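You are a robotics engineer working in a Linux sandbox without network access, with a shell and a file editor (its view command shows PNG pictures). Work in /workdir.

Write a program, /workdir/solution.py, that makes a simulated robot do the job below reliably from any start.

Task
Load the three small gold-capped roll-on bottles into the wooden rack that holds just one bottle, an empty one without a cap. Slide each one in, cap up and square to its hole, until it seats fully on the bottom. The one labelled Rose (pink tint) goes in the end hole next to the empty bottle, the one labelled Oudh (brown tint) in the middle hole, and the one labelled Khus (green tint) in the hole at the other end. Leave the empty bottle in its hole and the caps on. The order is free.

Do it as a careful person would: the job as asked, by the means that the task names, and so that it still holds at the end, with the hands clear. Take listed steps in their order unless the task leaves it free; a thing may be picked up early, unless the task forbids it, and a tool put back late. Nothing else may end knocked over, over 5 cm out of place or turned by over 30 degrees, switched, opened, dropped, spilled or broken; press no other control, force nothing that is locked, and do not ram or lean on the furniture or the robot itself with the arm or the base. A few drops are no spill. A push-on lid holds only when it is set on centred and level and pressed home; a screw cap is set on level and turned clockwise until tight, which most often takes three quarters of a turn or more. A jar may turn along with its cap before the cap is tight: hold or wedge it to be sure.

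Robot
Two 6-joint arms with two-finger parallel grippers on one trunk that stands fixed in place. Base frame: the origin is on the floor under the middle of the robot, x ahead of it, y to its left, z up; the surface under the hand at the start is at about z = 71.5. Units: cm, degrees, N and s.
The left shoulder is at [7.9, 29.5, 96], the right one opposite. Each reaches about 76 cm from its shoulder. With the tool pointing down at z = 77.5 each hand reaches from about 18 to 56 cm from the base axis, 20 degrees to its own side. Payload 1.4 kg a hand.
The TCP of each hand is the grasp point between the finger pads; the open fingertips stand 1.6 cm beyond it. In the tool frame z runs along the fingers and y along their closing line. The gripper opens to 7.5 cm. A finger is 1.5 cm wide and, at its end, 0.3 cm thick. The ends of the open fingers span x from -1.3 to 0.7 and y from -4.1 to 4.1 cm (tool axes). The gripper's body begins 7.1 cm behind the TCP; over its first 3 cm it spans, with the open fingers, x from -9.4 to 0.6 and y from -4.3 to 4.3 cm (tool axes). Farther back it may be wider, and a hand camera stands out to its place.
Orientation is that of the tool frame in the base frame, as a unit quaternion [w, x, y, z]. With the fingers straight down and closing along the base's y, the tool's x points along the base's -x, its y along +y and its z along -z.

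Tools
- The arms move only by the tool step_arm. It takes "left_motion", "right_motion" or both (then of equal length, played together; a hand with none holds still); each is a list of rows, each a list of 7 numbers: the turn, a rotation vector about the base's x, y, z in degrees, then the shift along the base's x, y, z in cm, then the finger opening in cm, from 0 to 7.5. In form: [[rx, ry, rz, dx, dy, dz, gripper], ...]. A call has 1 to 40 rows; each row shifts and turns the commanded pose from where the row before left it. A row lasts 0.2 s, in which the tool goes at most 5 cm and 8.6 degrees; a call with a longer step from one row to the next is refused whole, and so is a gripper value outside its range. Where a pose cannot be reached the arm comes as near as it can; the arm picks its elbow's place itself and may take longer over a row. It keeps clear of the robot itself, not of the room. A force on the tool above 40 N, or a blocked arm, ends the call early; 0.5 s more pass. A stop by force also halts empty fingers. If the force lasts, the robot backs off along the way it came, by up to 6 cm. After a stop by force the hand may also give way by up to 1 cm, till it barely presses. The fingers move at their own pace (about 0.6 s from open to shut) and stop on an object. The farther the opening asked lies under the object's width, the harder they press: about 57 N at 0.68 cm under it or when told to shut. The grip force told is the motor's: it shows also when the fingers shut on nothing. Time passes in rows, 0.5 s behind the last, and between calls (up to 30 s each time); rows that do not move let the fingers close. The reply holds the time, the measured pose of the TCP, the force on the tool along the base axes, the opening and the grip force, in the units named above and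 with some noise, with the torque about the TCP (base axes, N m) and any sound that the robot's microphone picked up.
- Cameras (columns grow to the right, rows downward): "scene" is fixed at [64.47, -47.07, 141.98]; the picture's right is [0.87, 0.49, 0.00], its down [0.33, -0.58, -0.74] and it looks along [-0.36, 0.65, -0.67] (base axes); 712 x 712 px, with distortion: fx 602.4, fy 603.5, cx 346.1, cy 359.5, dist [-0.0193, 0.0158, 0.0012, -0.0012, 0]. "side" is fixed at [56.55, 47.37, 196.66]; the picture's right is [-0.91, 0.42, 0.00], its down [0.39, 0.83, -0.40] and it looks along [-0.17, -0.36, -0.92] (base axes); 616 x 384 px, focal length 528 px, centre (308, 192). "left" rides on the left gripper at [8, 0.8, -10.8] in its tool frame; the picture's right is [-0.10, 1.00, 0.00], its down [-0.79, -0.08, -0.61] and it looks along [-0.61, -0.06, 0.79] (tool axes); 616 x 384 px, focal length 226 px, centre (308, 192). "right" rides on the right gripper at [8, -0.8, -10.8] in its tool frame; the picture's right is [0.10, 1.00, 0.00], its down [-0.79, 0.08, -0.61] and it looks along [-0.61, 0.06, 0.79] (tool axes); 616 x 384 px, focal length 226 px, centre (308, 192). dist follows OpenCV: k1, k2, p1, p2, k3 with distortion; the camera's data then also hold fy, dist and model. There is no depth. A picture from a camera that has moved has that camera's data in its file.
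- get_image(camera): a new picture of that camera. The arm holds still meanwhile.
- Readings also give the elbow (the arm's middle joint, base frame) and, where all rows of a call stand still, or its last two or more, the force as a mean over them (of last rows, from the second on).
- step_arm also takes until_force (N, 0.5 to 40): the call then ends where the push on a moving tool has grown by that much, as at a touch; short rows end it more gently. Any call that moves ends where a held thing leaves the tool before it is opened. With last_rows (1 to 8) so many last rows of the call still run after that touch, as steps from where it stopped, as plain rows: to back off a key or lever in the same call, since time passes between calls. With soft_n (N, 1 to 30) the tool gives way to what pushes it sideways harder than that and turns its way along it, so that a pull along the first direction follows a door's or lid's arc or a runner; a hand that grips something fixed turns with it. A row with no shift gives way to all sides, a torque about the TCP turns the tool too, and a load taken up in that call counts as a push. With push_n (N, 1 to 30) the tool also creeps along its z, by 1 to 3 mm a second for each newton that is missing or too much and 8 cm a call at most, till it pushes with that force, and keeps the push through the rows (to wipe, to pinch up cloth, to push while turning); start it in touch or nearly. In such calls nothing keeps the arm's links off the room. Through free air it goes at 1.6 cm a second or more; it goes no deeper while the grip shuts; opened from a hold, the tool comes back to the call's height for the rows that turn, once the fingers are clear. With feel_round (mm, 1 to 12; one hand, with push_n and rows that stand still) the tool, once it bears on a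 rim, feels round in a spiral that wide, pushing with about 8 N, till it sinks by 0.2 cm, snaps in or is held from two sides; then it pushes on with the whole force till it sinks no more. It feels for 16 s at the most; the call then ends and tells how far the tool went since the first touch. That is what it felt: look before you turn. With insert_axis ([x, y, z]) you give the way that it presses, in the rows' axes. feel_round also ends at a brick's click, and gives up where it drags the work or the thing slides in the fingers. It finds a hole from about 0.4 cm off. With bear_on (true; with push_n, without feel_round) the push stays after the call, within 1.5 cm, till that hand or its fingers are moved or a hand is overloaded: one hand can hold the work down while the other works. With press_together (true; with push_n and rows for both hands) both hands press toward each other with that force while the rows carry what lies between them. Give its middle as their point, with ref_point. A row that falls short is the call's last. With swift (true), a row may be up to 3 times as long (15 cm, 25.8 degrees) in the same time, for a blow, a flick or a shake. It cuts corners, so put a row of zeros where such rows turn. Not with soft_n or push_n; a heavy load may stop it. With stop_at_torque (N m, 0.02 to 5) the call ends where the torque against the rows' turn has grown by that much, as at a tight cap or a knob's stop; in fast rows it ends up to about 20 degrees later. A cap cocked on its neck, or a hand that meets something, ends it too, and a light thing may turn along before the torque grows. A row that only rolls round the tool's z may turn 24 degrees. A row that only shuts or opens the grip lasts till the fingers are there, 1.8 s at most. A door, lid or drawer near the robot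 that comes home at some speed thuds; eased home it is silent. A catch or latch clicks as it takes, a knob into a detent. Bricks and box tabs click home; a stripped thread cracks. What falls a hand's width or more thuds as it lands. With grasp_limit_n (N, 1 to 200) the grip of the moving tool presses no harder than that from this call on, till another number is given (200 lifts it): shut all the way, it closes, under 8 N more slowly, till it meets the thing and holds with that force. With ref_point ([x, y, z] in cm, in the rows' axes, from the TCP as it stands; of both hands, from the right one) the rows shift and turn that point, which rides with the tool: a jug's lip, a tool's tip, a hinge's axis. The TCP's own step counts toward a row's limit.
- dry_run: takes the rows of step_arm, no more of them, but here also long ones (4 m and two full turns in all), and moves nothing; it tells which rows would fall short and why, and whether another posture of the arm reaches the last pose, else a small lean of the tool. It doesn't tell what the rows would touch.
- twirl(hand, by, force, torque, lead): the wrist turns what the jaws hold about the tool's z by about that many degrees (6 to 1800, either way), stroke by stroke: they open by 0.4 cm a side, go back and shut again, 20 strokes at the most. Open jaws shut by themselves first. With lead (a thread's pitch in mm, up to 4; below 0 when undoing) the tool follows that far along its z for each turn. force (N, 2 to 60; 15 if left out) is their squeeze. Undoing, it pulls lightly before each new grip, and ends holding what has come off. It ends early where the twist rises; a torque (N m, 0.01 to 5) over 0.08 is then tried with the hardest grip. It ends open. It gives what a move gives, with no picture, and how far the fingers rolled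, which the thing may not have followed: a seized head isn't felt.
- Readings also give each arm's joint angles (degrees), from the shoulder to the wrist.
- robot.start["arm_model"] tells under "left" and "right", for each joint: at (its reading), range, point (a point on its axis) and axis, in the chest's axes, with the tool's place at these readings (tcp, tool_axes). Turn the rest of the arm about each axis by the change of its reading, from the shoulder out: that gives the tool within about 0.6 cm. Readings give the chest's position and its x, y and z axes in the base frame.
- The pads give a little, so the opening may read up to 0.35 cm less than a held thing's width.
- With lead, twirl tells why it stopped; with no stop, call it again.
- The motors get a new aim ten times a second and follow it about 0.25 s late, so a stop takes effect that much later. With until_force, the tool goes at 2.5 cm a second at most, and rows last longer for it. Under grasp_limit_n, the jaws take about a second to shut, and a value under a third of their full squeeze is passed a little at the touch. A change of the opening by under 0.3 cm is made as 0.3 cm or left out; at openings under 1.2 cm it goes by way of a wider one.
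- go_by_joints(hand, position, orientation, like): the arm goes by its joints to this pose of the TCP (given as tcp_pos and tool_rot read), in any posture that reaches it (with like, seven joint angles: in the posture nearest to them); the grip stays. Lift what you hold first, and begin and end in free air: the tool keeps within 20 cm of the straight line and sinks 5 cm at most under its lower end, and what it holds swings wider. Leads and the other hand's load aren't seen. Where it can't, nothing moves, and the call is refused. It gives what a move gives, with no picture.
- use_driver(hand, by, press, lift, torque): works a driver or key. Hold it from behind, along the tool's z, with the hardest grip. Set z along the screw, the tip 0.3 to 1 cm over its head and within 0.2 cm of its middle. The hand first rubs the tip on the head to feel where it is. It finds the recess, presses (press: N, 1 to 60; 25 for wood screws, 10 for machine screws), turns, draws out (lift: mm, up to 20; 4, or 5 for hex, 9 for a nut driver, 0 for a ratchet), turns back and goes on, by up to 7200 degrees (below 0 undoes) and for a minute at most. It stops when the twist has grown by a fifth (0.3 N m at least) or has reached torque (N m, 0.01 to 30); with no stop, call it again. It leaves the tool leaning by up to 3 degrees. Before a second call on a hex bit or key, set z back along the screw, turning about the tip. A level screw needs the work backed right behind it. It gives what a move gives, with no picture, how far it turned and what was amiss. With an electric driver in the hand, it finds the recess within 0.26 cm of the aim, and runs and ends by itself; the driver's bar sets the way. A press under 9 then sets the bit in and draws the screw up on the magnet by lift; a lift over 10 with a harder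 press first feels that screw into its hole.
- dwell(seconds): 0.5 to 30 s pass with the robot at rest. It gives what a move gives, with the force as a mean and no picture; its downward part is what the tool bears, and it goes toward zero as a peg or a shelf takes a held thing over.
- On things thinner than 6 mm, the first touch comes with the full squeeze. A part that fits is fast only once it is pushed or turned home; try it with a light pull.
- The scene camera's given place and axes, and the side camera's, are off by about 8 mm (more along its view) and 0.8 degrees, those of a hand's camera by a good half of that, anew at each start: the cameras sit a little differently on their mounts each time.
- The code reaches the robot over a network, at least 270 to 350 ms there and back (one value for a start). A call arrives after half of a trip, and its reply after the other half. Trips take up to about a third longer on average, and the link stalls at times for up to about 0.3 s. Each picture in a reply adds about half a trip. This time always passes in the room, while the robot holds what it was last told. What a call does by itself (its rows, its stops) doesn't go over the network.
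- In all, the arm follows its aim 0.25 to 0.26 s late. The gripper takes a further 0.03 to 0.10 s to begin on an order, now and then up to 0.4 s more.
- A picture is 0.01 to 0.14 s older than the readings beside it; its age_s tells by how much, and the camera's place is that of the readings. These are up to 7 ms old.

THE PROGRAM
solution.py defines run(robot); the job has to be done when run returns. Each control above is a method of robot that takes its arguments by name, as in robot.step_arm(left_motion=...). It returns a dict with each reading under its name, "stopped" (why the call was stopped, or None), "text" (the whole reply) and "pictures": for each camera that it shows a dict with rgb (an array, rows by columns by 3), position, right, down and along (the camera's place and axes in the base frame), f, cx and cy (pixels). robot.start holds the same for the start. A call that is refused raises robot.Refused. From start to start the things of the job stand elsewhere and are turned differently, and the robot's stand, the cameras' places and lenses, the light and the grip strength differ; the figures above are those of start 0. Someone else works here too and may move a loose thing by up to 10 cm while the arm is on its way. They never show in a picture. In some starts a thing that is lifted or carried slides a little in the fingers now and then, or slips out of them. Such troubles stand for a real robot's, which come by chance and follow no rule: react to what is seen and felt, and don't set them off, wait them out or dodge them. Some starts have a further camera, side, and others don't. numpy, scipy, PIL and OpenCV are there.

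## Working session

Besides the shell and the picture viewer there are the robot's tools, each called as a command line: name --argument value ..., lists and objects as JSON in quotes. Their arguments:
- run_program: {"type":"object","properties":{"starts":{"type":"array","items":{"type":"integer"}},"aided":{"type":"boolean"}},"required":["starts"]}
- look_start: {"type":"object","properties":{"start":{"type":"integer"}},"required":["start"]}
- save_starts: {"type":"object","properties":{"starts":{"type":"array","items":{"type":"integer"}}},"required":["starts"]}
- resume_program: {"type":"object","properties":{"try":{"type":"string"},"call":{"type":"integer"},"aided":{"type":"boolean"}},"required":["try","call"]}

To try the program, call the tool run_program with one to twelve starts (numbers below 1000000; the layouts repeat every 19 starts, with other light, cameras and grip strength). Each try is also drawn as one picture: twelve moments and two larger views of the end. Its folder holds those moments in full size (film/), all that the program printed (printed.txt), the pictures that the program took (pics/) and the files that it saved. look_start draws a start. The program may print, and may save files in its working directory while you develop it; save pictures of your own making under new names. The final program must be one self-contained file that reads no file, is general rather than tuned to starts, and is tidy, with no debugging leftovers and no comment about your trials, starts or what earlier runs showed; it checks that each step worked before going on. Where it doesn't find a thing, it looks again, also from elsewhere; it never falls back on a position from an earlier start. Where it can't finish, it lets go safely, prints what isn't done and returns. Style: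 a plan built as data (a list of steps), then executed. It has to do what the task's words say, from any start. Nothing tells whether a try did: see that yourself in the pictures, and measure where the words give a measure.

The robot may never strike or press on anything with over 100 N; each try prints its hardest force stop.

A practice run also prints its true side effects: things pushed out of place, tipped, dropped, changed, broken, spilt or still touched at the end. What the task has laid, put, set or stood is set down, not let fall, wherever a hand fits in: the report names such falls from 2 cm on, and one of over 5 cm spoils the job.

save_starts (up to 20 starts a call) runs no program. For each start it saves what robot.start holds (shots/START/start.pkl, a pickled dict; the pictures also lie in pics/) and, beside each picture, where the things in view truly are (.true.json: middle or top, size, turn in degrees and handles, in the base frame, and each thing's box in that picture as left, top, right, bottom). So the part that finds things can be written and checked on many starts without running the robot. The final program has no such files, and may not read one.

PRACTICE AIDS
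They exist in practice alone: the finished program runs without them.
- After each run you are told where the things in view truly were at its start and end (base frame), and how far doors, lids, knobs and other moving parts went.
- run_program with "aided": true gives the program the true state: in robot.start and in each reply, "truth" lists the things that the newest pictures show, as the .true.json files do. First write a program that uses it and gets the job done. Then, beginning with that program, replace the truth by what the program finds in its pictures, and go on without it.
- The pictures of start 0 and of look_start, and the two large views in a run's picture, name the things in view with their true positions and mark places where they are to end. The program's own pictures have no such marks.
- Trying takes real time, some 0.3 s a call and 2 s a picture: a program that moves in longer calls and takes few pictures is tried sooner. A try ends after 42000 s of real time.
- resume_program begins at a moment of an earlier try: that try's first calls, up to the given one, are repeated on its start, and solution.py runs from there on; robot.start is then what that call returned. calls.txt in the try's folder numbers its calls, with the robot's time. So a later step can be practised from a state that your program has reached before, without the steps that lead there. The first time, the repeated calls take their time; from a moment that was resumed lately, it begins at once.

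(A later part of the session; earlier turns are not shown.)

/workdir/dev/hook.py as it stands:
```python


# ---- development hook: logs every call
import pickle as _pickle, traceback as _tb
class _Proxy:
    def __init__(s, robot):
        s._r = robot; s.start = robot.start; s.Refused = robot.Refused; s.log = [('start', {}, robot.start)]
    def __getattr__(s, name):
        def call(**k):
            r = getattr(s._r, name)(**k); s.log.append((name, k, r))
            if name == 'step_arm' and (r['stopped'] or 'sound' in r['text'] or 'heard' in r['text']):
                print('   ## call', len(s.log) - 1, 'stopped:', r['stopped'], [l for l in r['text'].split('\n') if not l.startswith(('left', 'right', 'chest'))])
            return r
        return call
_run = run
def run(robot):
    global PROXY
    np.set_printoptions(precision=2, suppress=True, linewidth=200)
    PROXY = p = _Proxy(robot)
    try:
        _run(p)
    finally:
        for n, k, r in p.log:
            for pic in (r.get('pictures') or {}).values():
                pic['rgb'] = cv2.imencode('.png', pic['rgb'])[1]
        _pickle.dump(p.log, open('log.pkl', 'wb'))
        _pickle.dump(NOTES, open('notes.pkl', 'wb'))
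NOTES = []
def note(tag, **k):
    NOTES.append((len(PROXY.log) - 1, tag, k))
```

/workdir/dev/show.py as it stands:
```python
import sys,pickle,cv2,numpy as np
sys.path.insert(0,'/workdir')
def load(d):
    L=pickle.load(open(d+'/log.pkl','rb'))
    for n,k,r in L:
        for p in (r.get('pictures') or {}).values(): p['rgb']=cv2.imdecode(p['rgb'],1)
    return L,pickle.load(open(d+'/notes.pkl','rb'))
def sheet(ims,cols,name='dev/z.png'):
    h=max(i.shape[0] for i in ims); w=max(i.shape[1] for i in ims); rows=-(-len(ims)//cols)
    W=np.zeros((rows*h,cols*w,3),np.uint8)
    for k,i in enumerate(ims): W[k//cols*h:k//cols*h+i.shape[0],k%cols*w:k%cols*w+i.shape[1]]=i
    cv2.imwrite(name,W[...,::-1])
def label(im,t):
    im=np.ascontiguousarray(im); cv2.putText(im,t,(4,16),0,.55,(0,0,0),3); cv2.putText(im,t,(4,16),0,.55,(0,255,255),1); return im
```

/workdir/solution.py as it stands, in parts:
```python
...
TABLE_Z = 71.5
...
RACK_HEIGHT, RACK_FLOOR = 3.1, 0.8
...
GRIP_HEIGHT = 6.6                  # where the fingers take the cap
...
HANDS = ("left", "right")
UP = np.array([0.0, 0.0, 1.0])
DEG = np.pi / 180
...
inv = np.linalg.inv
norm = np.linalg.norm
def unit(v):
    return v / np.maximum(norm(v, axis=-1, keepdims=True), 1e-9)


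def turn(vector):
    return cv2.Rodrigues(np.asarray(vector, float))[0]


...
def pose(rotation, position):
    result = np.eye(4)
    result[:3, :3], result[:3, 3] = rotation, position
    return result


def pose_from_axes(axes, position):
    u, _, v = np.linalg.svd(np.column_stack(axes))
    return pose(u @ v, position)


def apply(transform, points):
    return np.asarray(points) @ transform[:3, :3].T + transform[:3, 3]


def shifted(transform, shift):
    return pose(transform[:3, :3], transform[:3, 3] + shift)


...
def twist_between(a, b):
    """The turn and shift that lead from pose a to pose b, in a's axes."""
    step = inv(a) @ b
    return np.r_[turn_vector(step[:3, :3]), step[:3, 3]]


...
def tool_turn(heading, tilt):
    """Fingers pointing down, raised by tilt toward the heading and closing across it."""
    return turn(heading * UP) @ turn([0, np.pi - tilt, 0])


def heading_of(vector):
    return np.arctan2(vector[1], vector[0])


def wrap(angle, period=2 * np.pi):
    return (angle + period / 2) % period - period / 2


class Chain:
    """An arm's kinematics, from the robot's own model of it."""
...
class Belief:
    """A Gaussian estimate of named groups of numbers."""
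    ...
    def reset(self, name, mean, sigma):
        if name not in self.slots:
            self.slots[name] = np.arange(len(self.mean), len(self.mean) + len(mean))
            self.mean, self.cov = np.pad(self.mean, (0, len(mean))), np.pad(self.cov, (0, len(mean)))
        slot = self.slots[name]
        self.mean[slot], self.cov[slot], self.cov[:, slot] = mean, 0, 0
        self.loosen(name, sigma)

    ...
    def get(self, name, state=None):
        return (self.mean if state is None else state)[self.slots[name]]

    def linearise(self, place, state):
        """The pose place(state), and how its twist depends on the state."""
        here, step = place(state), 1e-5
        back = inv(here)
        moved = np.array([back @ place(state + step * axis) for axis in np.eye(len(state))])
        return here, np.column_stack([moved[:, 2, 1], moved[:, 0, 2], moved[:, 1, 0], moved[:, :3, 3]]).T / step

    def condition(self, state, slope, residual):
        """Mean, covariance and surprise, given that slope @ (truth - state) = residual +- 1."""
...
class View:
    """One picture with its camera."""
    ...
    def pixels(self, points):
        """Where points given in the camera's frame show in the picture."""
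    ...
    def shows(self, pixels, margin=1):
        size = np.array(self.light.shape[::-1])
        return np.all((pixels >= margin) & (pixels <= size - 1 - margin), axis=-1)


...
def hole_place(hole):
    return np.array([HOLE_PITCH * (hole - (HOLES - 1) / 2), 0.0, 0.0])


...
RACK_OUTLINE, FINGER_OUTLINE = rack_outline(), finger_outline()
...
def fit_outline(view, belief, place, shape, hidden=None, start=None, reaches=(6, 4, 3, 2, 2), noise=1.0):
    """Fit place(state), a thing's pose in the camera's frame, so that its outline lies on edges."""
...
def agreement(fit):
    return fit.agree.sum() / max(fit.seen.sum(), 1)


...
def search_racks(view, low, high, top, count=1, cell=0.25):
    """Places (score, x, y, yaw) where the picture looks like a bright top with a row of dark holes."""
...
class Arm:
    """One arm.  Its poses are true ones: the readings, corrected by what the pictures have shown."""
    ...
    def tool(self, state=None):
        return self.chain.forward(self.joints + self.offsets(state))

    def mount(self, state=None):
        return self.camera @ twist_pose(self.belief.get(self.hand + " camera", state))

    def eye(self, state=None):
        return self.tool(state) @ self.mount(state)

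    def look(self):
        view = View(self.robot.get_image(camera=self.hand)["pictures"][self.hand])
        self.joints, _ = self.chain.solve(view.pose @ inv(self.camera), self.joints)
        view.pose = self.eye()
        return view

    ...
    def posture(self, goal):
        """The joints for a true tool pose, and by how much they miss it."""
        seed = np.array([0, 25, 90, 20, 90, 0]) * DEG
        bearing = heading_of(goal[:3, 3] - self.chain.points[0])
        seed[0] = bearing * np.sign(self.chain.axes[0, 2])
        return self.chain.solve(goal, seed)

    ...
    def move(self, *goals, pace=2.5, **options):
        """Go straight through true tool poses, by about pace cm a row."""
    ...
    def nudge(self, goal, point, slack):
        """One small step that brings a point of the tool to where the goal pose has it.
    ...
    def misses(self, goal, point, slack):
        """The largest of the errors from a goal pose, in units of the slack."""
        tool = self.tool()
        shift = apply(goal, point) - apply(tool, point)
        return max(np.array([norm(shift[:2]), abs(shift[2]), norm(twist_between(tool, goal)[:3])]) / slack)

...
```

View /workdir/dev/z.png

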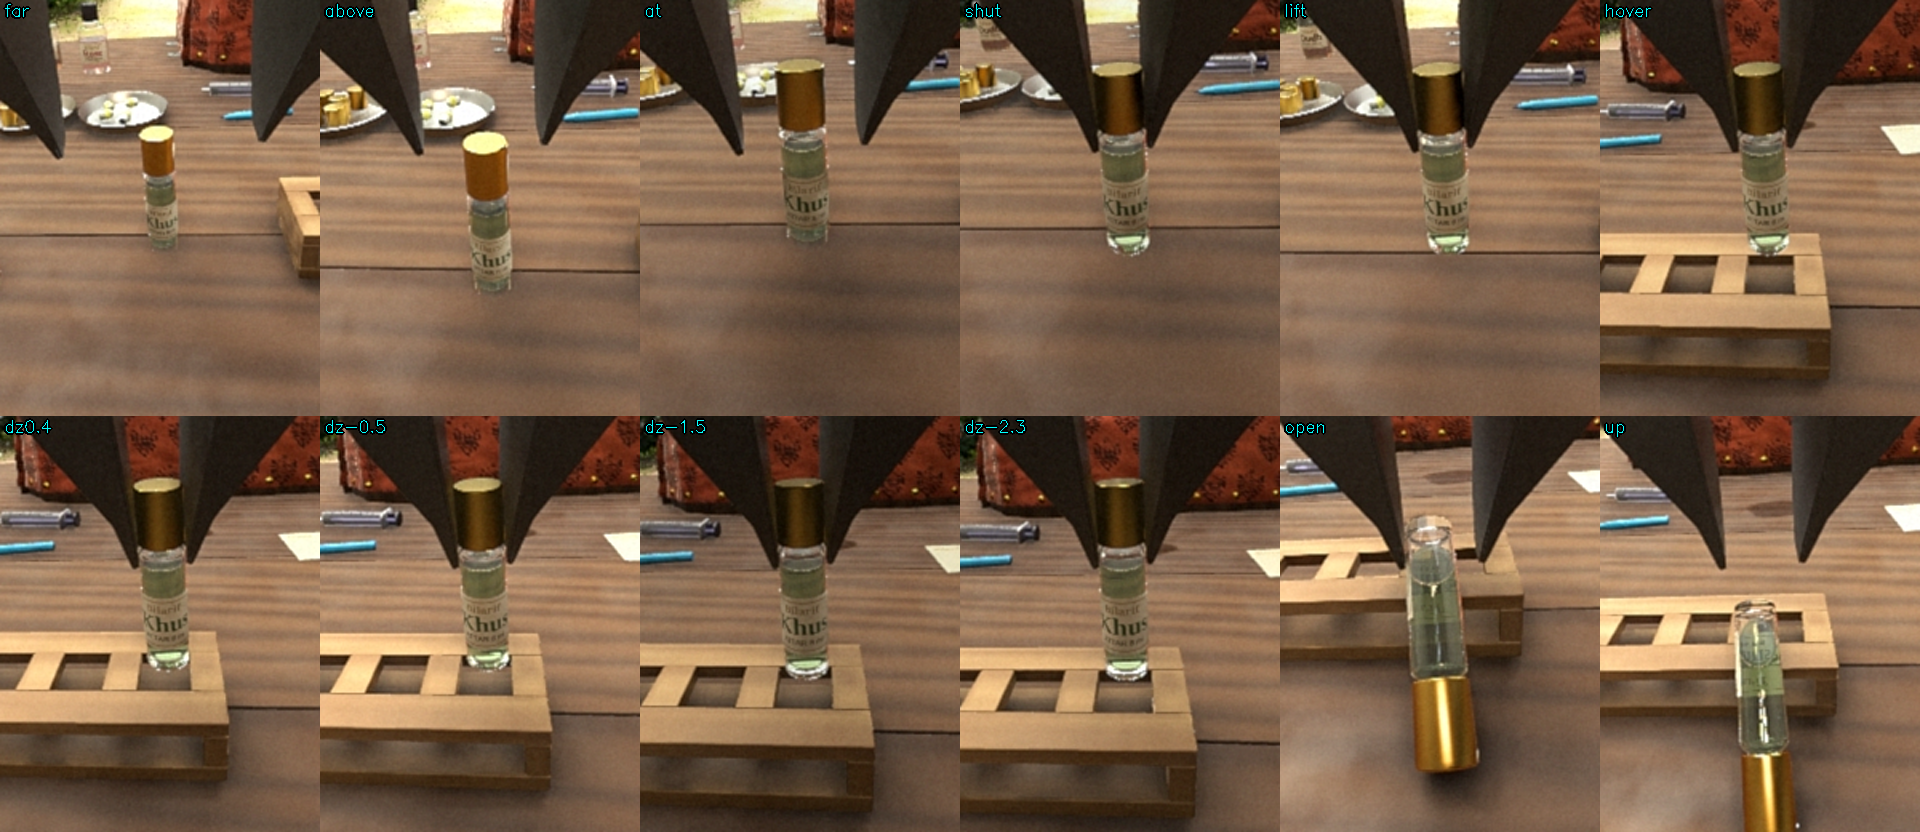

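```bash
cd /workdir; cat > dev/a4.py <<'E'
import sys; sys.path.insert(0,'/workdir/dev')
from show import *
from solution import *
L,N=load('/workdir/runs/003_start0')
ims=[]
Z=5
for i,tag,k in [N[j] for j in (5,6,7,10,17,18,19,30,34)]:
    v=View(L[i][2]['pictures']['left']); M=inv(k['eye'])@k['bottle']
    c=v.pixels(apply(M,[0,0,3.9])); x0,y0=int(c[0])-21,int(c[1])-85; y0=max(y0,0)
    im=cv2.resize(v.rgb[y0:y0+165,x0:x0+42].astype(np.uint8),None,fx=Z,fy=Z,interpolation=cv2.INTER_CUBIC)
    a=np.linspace(0,2*np.pi,24)
    for z in (0,5.55,7.8):
        for u in v.pixels(apply(M,np.c_[.9*np.cos(a),.9*np.sin(a),0*a+z])):
            cv2.circle(im,tuple(int(x*16) for x in ((u-[x0,y0]+.5)*Z-.5)),20,(0,255,255),-1,cv2.LINE_AA,4)
    ims.append(label(im[::-1,::-1],tag))
sheet(ims,9)
E
python3 dev/a4.py; python3 -c "
import sys; sys.path.insert(0,'/workdir/dev')
from show import *
L,N=load('/workdir/runs/003_start0')
for i,tag,k in N[4:16]:
    print(tag,[(t['name'][:3],t['centre'],t['tilt']) for t in L[i][2]['truth'] if t['name'] in('labelled roll-on bottle','gold cap') and t['centre'][1]<10])
"
```

```text
far [('lab', [48.1, 8.5, 74.8], 0), ('gol', [48.1, 8.5, 78.1], 0)]
above [('lab', [48.1, 8.5, 74.8], 0), ('gol', [48.1, 8.5, 78.1], 0)]
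at [('lab', [48.1, 8.5, 74.8], 0), ('gol', [48.1, 8.5, 78.1], 0)]
shut [('lab', [48.1, 8.5, 74.8], 0), ('gol', [48.1, 8.6, 78.2], 0)]
lift [('lab', [48.0, 8.6, 76.5], 1), ('gol', [48.0, 8.6, 79.8], 1)]
hover [('lab', [31.1, -8.7, 79.6], 1), ('gol', [31.1, -8.7, 82.9], 0)]
dz0.4 [('lab', [31.2, -9.0, 78.2], 1), ('gol', [31.2, -8.9, 81.5], 1)]
dz-0.5 [('lab', [31.6, -9.3, 77.9], 1), ('gol', [31.6, -9.3, 81.2], 1)]
dz-1.5 [('lab', [31.9, -9.6, 77.9], 3), ('gol', [32.0, -9.7, 81.3], 3)]
dz-2.3 [('lab', [32.2, -9.9, 77.9], 3), ('gol', [32.3, -10.0, 81.3], 3)]
open [('lab', [29.1, -5.8, 74.9], 126), ('gol', [27.0, -4.1, 72.9], 126)]
up [('lab', [29.1, -5.8, 74.9], 126), ('gol', [27.0, -4.1, 72.9], 126)]
```

View /workdir/dev/z.png

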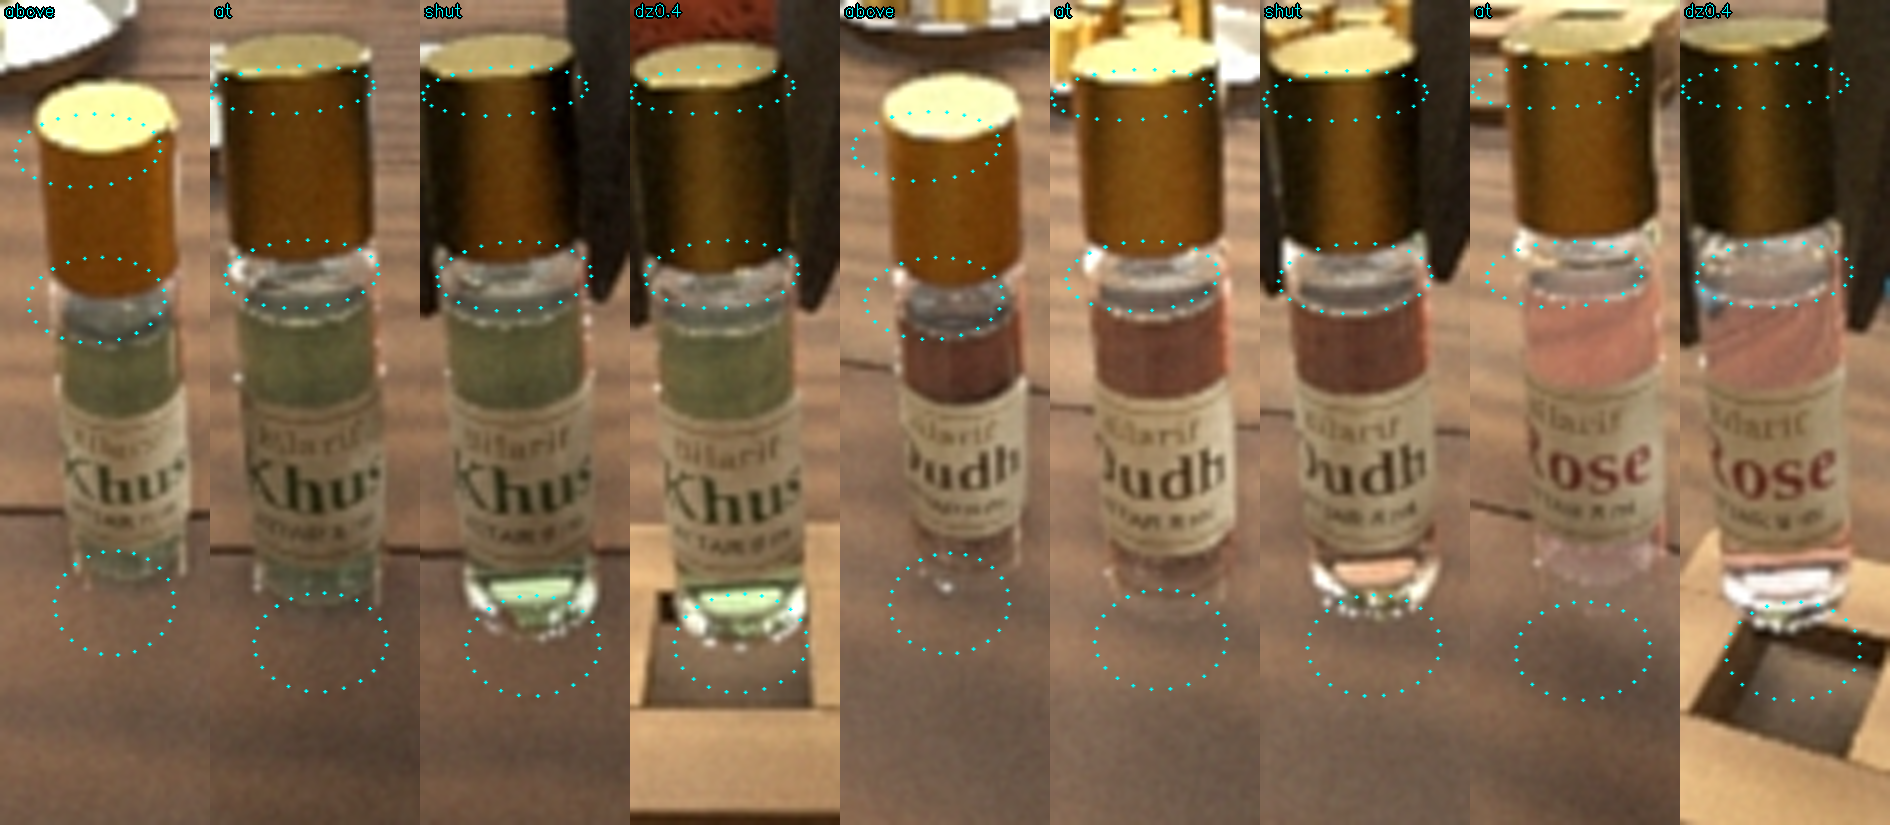

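```bash
cd /workdir; cat > dev/a5.py <<'E'
import sys; sys.path.insert(0,'/workdir/dev')
from show import *
from solution import *
L,N=load('/workdir/runs/003_start0')
ims=[]
Z=6
for (i,tag,k),b in [(N[0],(48.1,8.5)),(N[1],(48.1,8.5)),(N[2],(48.1,8.5)),(N[3],(48.1,8.5)),(N[4],(48.1,8.5)),(N[0],(53,17.7)),(N[9],(31.1,-8.7,76.3)),(N[10],(31.2,-9.0,74.9))]:
    v=View(L[i][2]['pictures']['left']); M=inv(k['eye'])@pose(np.eye(3),[*b,71.5][:3])
    c=v.pixels(apply(M,[0,0,3.9])); x0,y0=int(c[0])-38,int(c[1])-65; y0=max(y0,0)
    if not v.shows(c): print('out',tag); continue
    im=cv2.resize(v.rgb[y0:y0+125,x0:x0+76].astype(np.uint8),None,fx=Z,fy=Z,interpolation=cv2.INTER_CUBIC)
    a=np.linspace(0,2*np.pi,24)
    for z in (0,5.55,7.8):
        for u in v.pixels(apply(M,np.c_[.9*np.cos(a),.9*np.sin(a),0*a+z])):
            cv2.circle(im,tuple(int(x*16) for x in ((u-[x0,y0]+.5)*Z-.5)),20,(0,255,255),-1,cv2.LINE_AA,4)
    ims.append(label(im[::-1,::-1],tag+str(c.round())))
sheet(ims,4)
E
python3 dev/a5.py
```

```text
(no output)
```

View /workdir/dev/z.png

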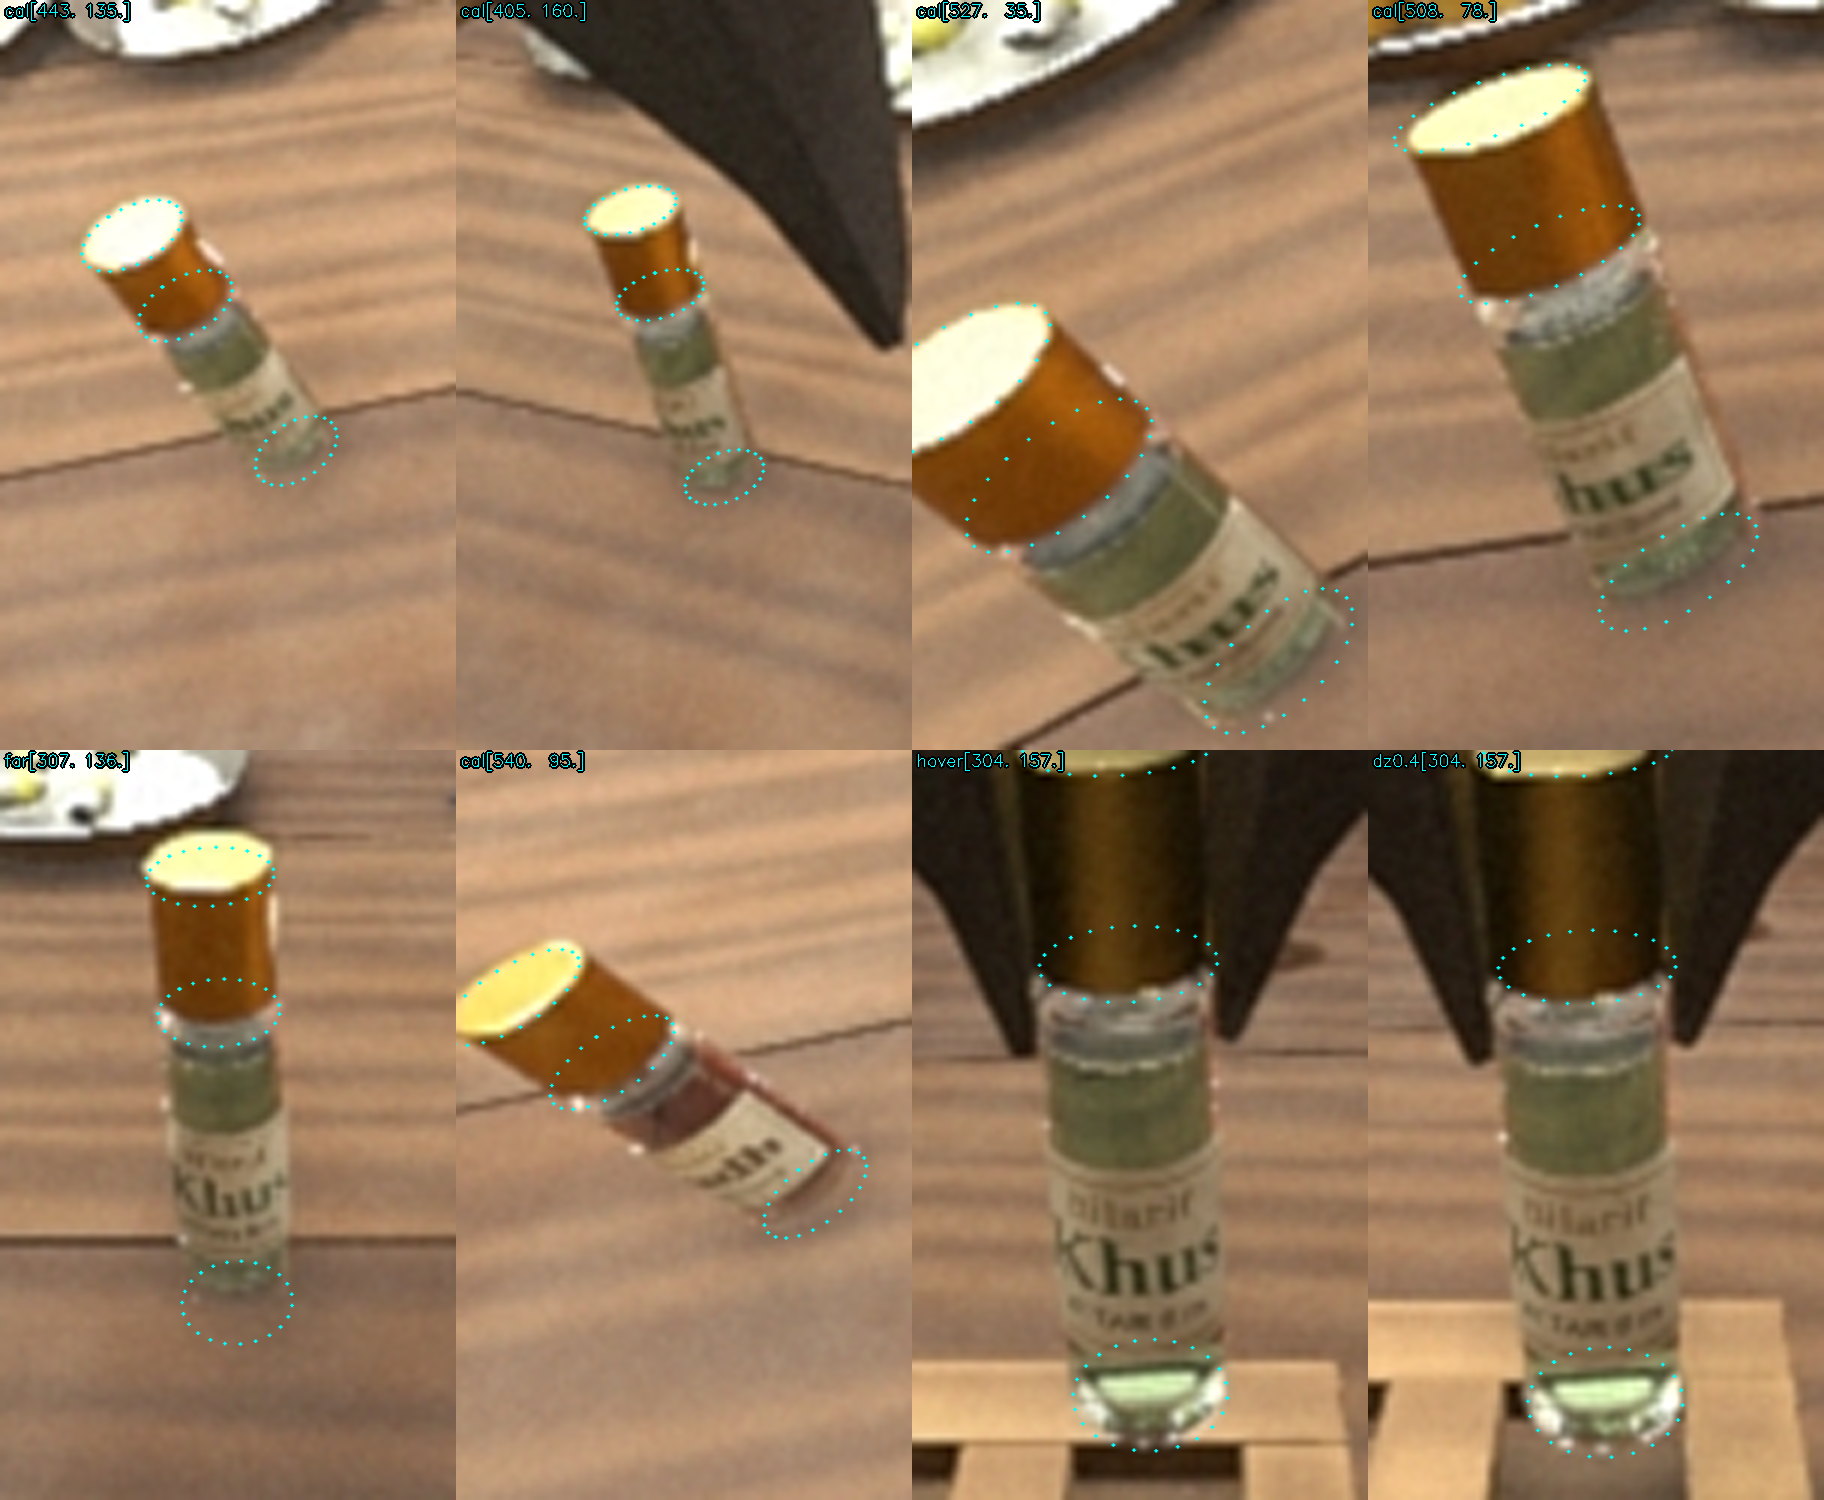

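```bash
cd /workdir; cat > dev/a6.py <<'E'
import sys; sys.path.insert(0,'/workdir/dev')
from show import *
from solution import *
np.set_printoptions(precision=2,suppress=True,linewidth=200)
L,N=load('/workdir/runs/003_start0')
st=L[0][2]; ch=Chain(st['arm_model']['left'],pose_from_axes(st['chest axes'],st['chest position']))
for i,tag,k in N[4:]:
    if tag in('open','up','dz-1.5','dz-2.3'): continue
    tp=k['tool'][:3,3]
    caps=[np.array(t['centre']) for t in L[i][2]['truth'] if t['name']=='gold cap']
    c=min(caps,key=lambda c:norm(c-tp))
    j=max(j for j in range(i) if L[j][0]=='step_arm'); r=L[j][2]
    v=View(L[i][2]['pictures']['left'])
    w,x,y,z=r['left_tool_rot']; Tr=pose(Rotation.from_quat([x,y,z,w]).as_matrix(),r['left_tcp_pos'])
    print(i,tag,'tool',tp,'cap-tool',c-tp,'in tool',apply(inv(k['tool']),c),'read',r['left_tcp_pos'],'camE',(inv(Tr)@v.pose)[:3,3],r['left_joint angles'])
E
python3 dev/a6.py
```

```text
11 far tool [44.03 11.6  82.9 ] cap-tool [ 4.07 -3.1  -4.8 ] in tool [-2.03 -0.01  6.71] read [43.54, 12.32, 82.31] camE [  7.94   0.85 -10.73] [22.9, 26.0, 0.0, 111.6, 15.5, 82.0, -8.8]
13 above tool [47.74  8.6  81.13] cap-tool [ 0.36 -0.1  -3.03] in tool [1.21 0.14 2.79] read [47.31, 9.44, 80.44] camE [  7.96   0.85 -10.76] [24.5, 36.6, 0.0, 99.2, 17.2, 82.9, -7.0]
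18 at tool [48.13  8.47 77.9 ] cap-tool [-0.03  0.03  0.2 ] in tool [-0.06  0.01 -0.19] read [47.66, 9.34, 77.23] camE [  7.96   0.84 -10.73] [24.3, 40.9, 0.0, 100.8, 10.6, 82.1, -7.6]
20 shut tool [48.24  8.4  78.  ] cap-tool [-0.14  0.2   0.2 ] in tool [ 0.09  0.07 -0.29] read [47.76, 9.31, 77.32] camE [  7.94   0.81 -10.72] [24.2, 40.9, 0.0, 100.6, 10.6, 82.0, -7.6]
22 lift tool [48.05  8.42 79.65] cap-tool [-0.05  0.18  0.15] in tool [ 0.05  0.11 -0.2 ] read [47.6, 9.26, 78.96] camE [  7.96   0.85 -10.77] [24.4, 38.8, 0.0, 99.6, 14.2, 82.1, -7.6]
24 hover tool [30.79 -8.36 82.61] cap-tool [ 0.31 -0.34  0.29] in tool [-0.54 -0.08 -0.02] read [30.87, -7.62, 82.08] camE [  8.01   0.85 -10.72] [57.8, 32.8, 0.0, 101.3, 19.6, 98.8, 21.4]
30 dz0.4 tool [30.87 -8.6  81.19] cap-tool [ 0.33 -0.3   0.31] in tool [-0.54 -0.04 -0.03] read [31.07, -7.74, 80.65] camE [  7.98   0.81 -10.74] [57.5, 34.2, 0.0, 103.0, 15.5, 98.3, 21.1]
40 dz-0.5 tool [31.25 -8.94 80.86] cap-tool [ 0.35 -0.36  0.34] in tool [-0.6  -0.08 -0.04] read [31.4, -8.04, 80.25] camE [  7.95   0.82 -10.71] [57.5, 35.6, 0.0, 101.7, 15.6, 98.8, 21.4]
66 far tool [48.1  20.2  82.36] cap-tool [ 4.9  -2.5  -4.26] in tool [-2.75 -0.12  6.39] read [47.44, 20.74, 81.86] camE [  7.96   0.89 -10.75] [10.1, 28.9, 0.0, 108.0, 17.2, 81.0, -9.7]
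68 above tool [52.49 17.76 80.39] cap-tool [ 0.51 -0.06 -2.29] in tool [0.67 0.18 2.25] read [51.85, 18.52, 79.84] camE [  7.96   0.86 -10.71] [12.0, 40.4, 0.0, 93.9, 20.2, 82.1, -7.8]
73 at tool [53.04 17.66 78.25] cap-tool [-0.04  0.04 -0.15] in tool [0.12 0.02 0.1 ] read [52.37, 18.44, 77.62] camE [  7.9    0.83 -10.76] [11.8, 42.6, 0.0, 96.7, 12.8, 81.5, -8.3]
75 shut tool [53.11 17.59 78.29] cap-tool [ 0.09  0.21 -0.09] in tool [0.05 0.23 0.07] read [52.48, 18.38, 77.69] camE [  7.97   0.83 -10.73] [11.8, 42.4, 0.0, 96.9, 12.3, 81.3, -8.3]
77 lift tool [52.84 17.68 80.13] cap-tool [ 0.16  0.12 -0.13] in tool [-0.01  0.18  0.16] read [52.2, 18.46, 79.53] camE [  7.94   0.85 -10.73] [11.7, 39.9, 0.0, 96.3, 15.8, 81.3, -8.3]
79 hover tool [35.88 -3.29 82.38] cap-tool [ 0.72 -0.31 -0.08] in tool [-0.65  0.03  0.45] read [35.87, -2.54, 81.83] camE [  7.94   0.83 -10.74] [48.8, 32.1, 0.0, 102.7, 20.4, 99.8, 24.3]
89 dz0.4 tool [36.01 -3.75 81.6 ] cap-tool [ 0.69 -0.35 -0.1 ] in tool [-0.61 -0.01  0.49] read [36.0, -3.06, 81.08] camE [  7.95   0.81 -10.72] [49.1, 32.6, 0.0, 104.5, 15.9, 99.8, 24.2]
99 dz-0.5 tool [36.58 -4.12 81.34] cap-tool [ 0.62 -0.38 -0.14] in tool [-0.55 -0.07  0.49] read [36.58, -3.33, 80.72] camE [  7.97   0.84 -10.71] [48.8, 34.1, 0.0, 103.0, 15.9, 99.8, 24.1]
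125 far tool [57.   24.47 82.42] cap-tool [ 5.2  -1.87 -4.32] in tool [-2.73 -0.14  6.46] read [56.3, 25.25, 81.85] camE [  7.94   0.79 -10.72] [3.3, 44.6, 0.0, 81.3, 28.1, 81.3, -8.7]
127 above tool [61.64 22.61 80.29] cap-tool [ 0.56 -0.01 -2.19] in tool [0.57 0.18 2.18] read [61.1, 23.47, 79.81] camE [  8.12   0.8  -10.71] [5.1, 58.6, 0.0, 60.1, 35.4, 82.5, -6.9]
137 at tool [62.32 22.59 77.61] cap-tool [-0.12  0.01  0.49] in tool [-0.14 -0.03 -0.48] read [61.57, 23.43, 76.94] camE [  7.95   0.86 -10.73] [4.9, 60.5, 0.0, 63.9, 27.8, 81.8, -7.5]
139 shut tool [62.52 22.59 77.56] cap-tool [-0.02  0.41  0.64] in tool [-0.22  0.38 -0.62] read [61.78, 23.49, 76.85] camE [  7.95   0.84 -10.74] [4.8, 60.5, 0.0, 64.2, 26.8, 81.7, -7.6]
141 lift tool [62.16 22.6  79.47] cap-tool [-0.06  0.4   0.53] in tool [-0.12  0.36 -0.55] read [61.45, 23.51, 78.78] camE [  7.95   0.82 -10.74] [4.8, 58.3, 0.0, 63.8, 29.9, 81.7, -7.6]
143 hover tool [41.54  1.89 81.85] cap-tool [ 0.56 -0.19  0.85] in tool [-0.94 -0.01 -0.44] read [41.29, 2.47, 81.26] camE [  7.91   0.79 -10.75] [39.2, 33.5, 0.0, 102.0, 19.0, 99.0, 22.4]
149 dz0.4 tool [41.95  1.12 81.2 ] cap-tool [ 0.55 -0.22  0.9 ] in tool [-0.97 -0.05 -0.47] read [41.72, 1.7, 80.67] camE [  7.91   0.79 -10.74] [39.7, 35.0, 0.0, 101.5, 16.8, 99.4, 22.8]
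158 dz-0.5 tool [42.01  1.12 80.34] cap-tool [ 0.49 -0.22  0.96] in tool [-0.96 -0.07 -0.54] read [41.76, 1.73, 79.69] camE [  7.92   0.85 -10.75] [39.5, 35.8, 0.0, 102.9, 13.9, 99.1, 22.5]
```

```bash
cd /workdir; cat > dev/a7.py <<'E'
import sys; sys.path.insert(0,'/workdir/dev')
from show import *
from solution import *
np.set_printoptions(precision=2,suppress=True,linewidth=200)
L,N=load('/workdir/runs/003_start0')
# unwrap: sample the picture on the bottle's near surface (z up, lateral offset across)
def strip(v,M):
    eye=inv(M)[:3,3]; t=unit(np.array([eye[0],eye[1],0])); s=np.cross(UP,t)
    z=np.arange(8.5,-1,-1/80); w=np.arange(-1.4,1.4,1/80); W,Z=np.meshgrid(w,z)
    P=W[...,None]*s+np.sqrt(np.maximum(.81-W**2,0))[...,None]*t+Z[...,None]*UP
    u=v.pixels(apply(M,P)).astype(np.float32)
    im=cv2.remap(v.rgb,u[...,0],u[...,1],cv2.INTER_CUBIC).clip(0,255).astype(np.uint8)
    for zz in range(0,9): im[int((8.5-zz)*80),:14]=(0,255,255)
    for ww in(-.9,.9): im[::8,int((ww+1.4)*80)]=(0,255,255)
    return im
ims=[]
for j,b in [(0,(48.1,8.5)),(2,(48.1,8.5)),(3,(48.1,8.5)),(0,(53,17.7)),(9,(31.1,-8.7,76.3)),(10,(31.2,-9.0,74.9)),(21,None),(33,None)]:
    i,tag,k=N[j]; v=View(L[i][2]['pictures']['left'])
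    if b is None:
        c=min([np.array(t['centre']) for t in L[i][2]['truth'] if t['name']=='labelled roll-on bottle'],key=lambda c:norm(c-k['tool'][:3,3])); b=c-3.3*UP
    ims.append(label(strip(v,inv(k['eye'])@pose(np.eye(3),[*b,71.5][:3])),tag))
sheet(ims,8)
E
python3 dev/a7.py
```

```text
(no output)
```

View /workdir/dev/z.png

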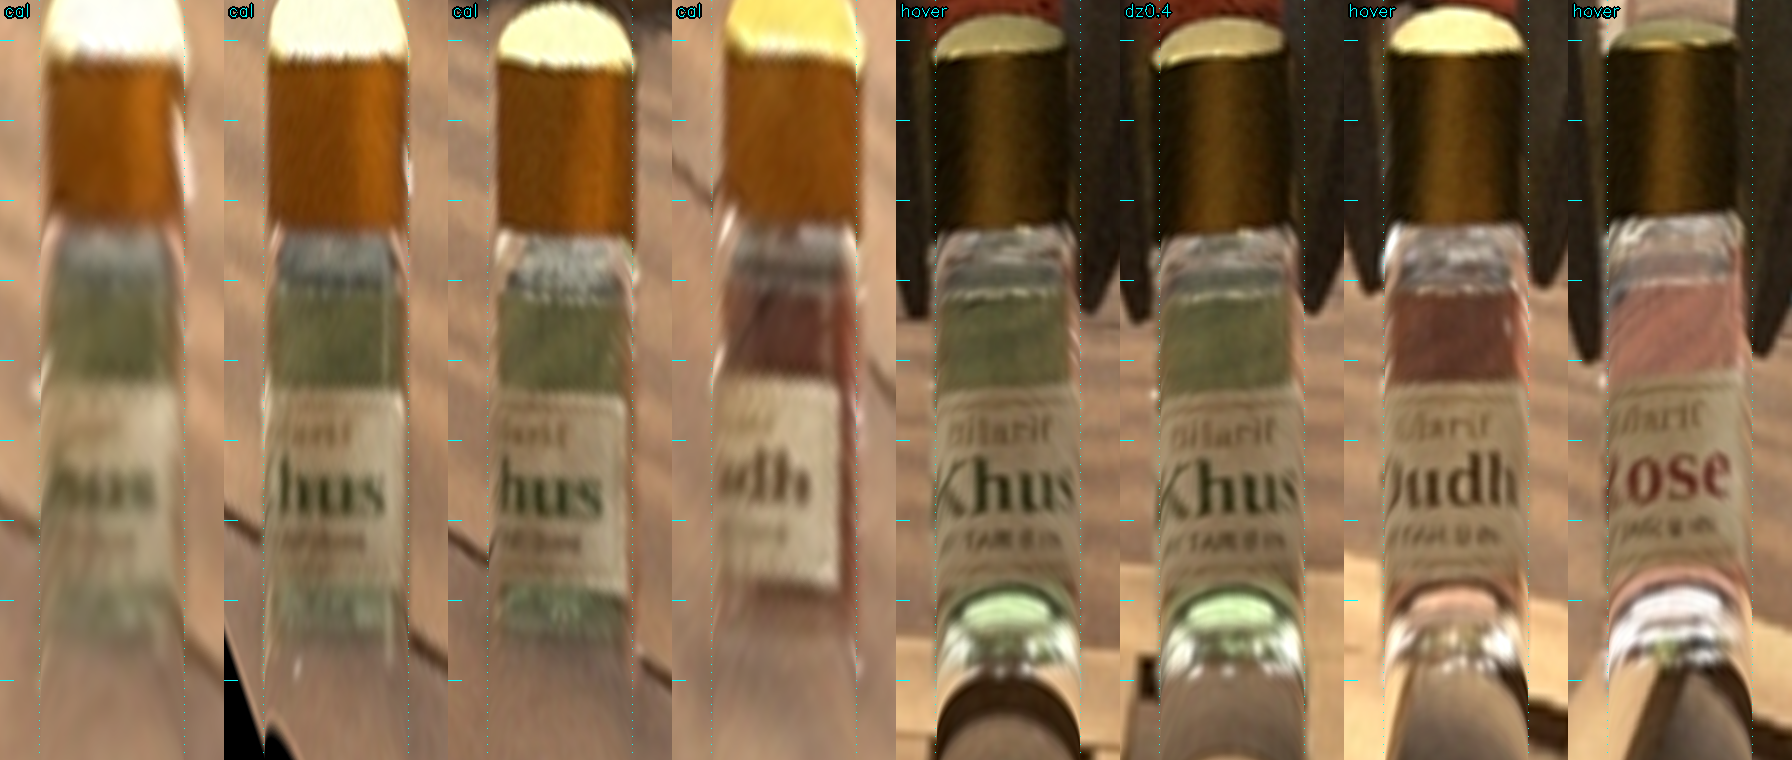

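```bash
cd /workdir; cat > dev/p3.py <<'E'
def run(robot):
    B=Belief(); arms={h:Arm(robot,h,B) for h in HANDS}
    tr=robot.start['truth']
    rk=[t for t in tr if t['name']=='sales rack'][0]
    bs=sorted([np.array(t['centre']) for t in tr if t['name']=='labelled roll-on bottle'],key=lambda p:p[0])
    B.reset('rack',[*rk['centre'][:2],45*DEG],[.03,.03,.001]); B.reset('table',[TABLE_Z],.01)
    def rack(x=None):
        a=B.get('rack',x); return pose(turn(a[2]*UP),[a[0],a[1],B.get('table',x)[0]+RACK_HEIGHT])
    arms['right'].move(pose(tool_turn(-.3,0),[22,-48,100]))
    A=arms['left']
    def see_rack(first=False,tag='cal'):
        v=A.look(); place=lambda x: inv(A.eye(x))@rack(x); start=None
        if first:
            c=rack()[:2,3]; sc,x,y,yaw=search_racks(v,c-5,c+5,rack()[2,3])[0]
            yaw=45*DEG+wrap(yaw-45*DEG,np.pi)
            M,J=B.linearise(place,B.mean); w=1/np.array([.05,.05,.03,.2,.2,.4])
            start=B.condition(B.mean,w[:,None]*J,w*twist_between(M,inv(v.pose)@pose(turn(yaw*UP),[x,y,rack()[2,3]])))[0]
        pre=A.eye()
        f=fit_outline(v,B,place,RACK_OUTLINE,A.behind_fingers,start,reaches=(10,6,4,3,2,2))
        if agreement(f)>.5 and f.seen.sum()>60: B.mean,B.cov=f.mean,f.cov
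        else: f=None
        note(tag,eye=A.eye(),pre=pre,ok=f is not None,joints=A.joints,width=A.width)
        return v
    def see_fingers(v):
        f=fit_outline(v,B,lambda x:inv(A.mount(x)),FINGER_OUTLINE,reaches=(14,10,6,4,3,2,2),noise=1.5)
        if agreement(f)>.7: B.mean,B.cov=f.mean,f.cov
        note('fingers',mount=A.mount(),agree=agreement(f))
    c=rack()[:3,3]; az=heading_of(c-A.chain.points[0]); d=norm((c-A.chain.points[0])[:2])
    for i,(back,z,tilt,dz) in enumerate([(12,90,10,0),(8,88,20,25),(8,88,20,-25),(4,85,35,0)]):
        back=back+max(0,d-52)*(1 if i<3 else .3)
        A.move(pose(tool_turn(az+dz*DEG,tilt*DEG),[c[0]-back*np.cos(az),c[1]-back*np.sin(az),z]))
        v=see_rack(i==0)
        if i<2: see_fingers(v)
    sl=np.array([.06,.2,1*DEG])
    def settle(G,pt,tag):
        errs=[]
        for k in range(6):
            T=A.tool(); errs.append(np.r_[apply(T,pt)-apply(G,pt),twist_between(G,T)[:3]/DEG])
            if A.misses(G,pt,sl)<1: break
            A.nudge(G,pt,sl)
        note('settle',errs=errs,what=tag)
    for b,hole in zip(bs,(0,2,4)):
        h=apply(rack(),hole_place(hole)); az=heading_of(b-A.chain.points[0]); az=(2*az+heading_of(h-A.chain.points[0]))/3
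        for tilt in range(30,62,3):
            Rt=tool_turn(az,tilt*DEG)
            G=pose(Rt,[b[0],b[1],TABLE_Z+GRIP_HEIGHT])
            qs=[A.posture(T) for T in (G,pose(Rt,[h[0],h[1],79]))]
            if all(m<.02 and q[2]>28*DEG for q,m in qs): break
        fw=np.array([np.cos(az),np.sin(az),0]); pt=Rt.T@(-6.6*UP)
        A.move(shifted(A.tool(),(89-A.tool()[2,3])*UP),shifted(G,11*UP-5*fw),shifted(G,5*UP-5*fw)); see_rack(tag='far%d'%hole)
        A.move(shifted(G,3*UP),pace=1.5); see_rack(tag='above%d'%hole)
        if tilt<46 or hole==0:
            A.move(shifted(G,.5*UP),pace=.7); settle(shifted(G,.5*UP),np.zeros(3),'pick'); see_rack(tag='at%d'%hole)
        H=pose(Rt,h+9.5*UP)
        A.move(shifted(G,11*UP),shifted(H,5*UP),H); see_rack(tag='hover%d'%hole)
        for dz in(-1,-1.6,-2.2):
            A.move(shifted(H,dz*UP),pace=.3); settle(shifted(H,dz*UP),pt,'hole')
        see_rack(tag='low%d'%hole)
    A.move(shifted(A.tool(),6*UP))
E
cat src/*.py dev/p3.py dev/hook.py > solution.py; python3 -c "import solution"
```

```text
(no output)
```

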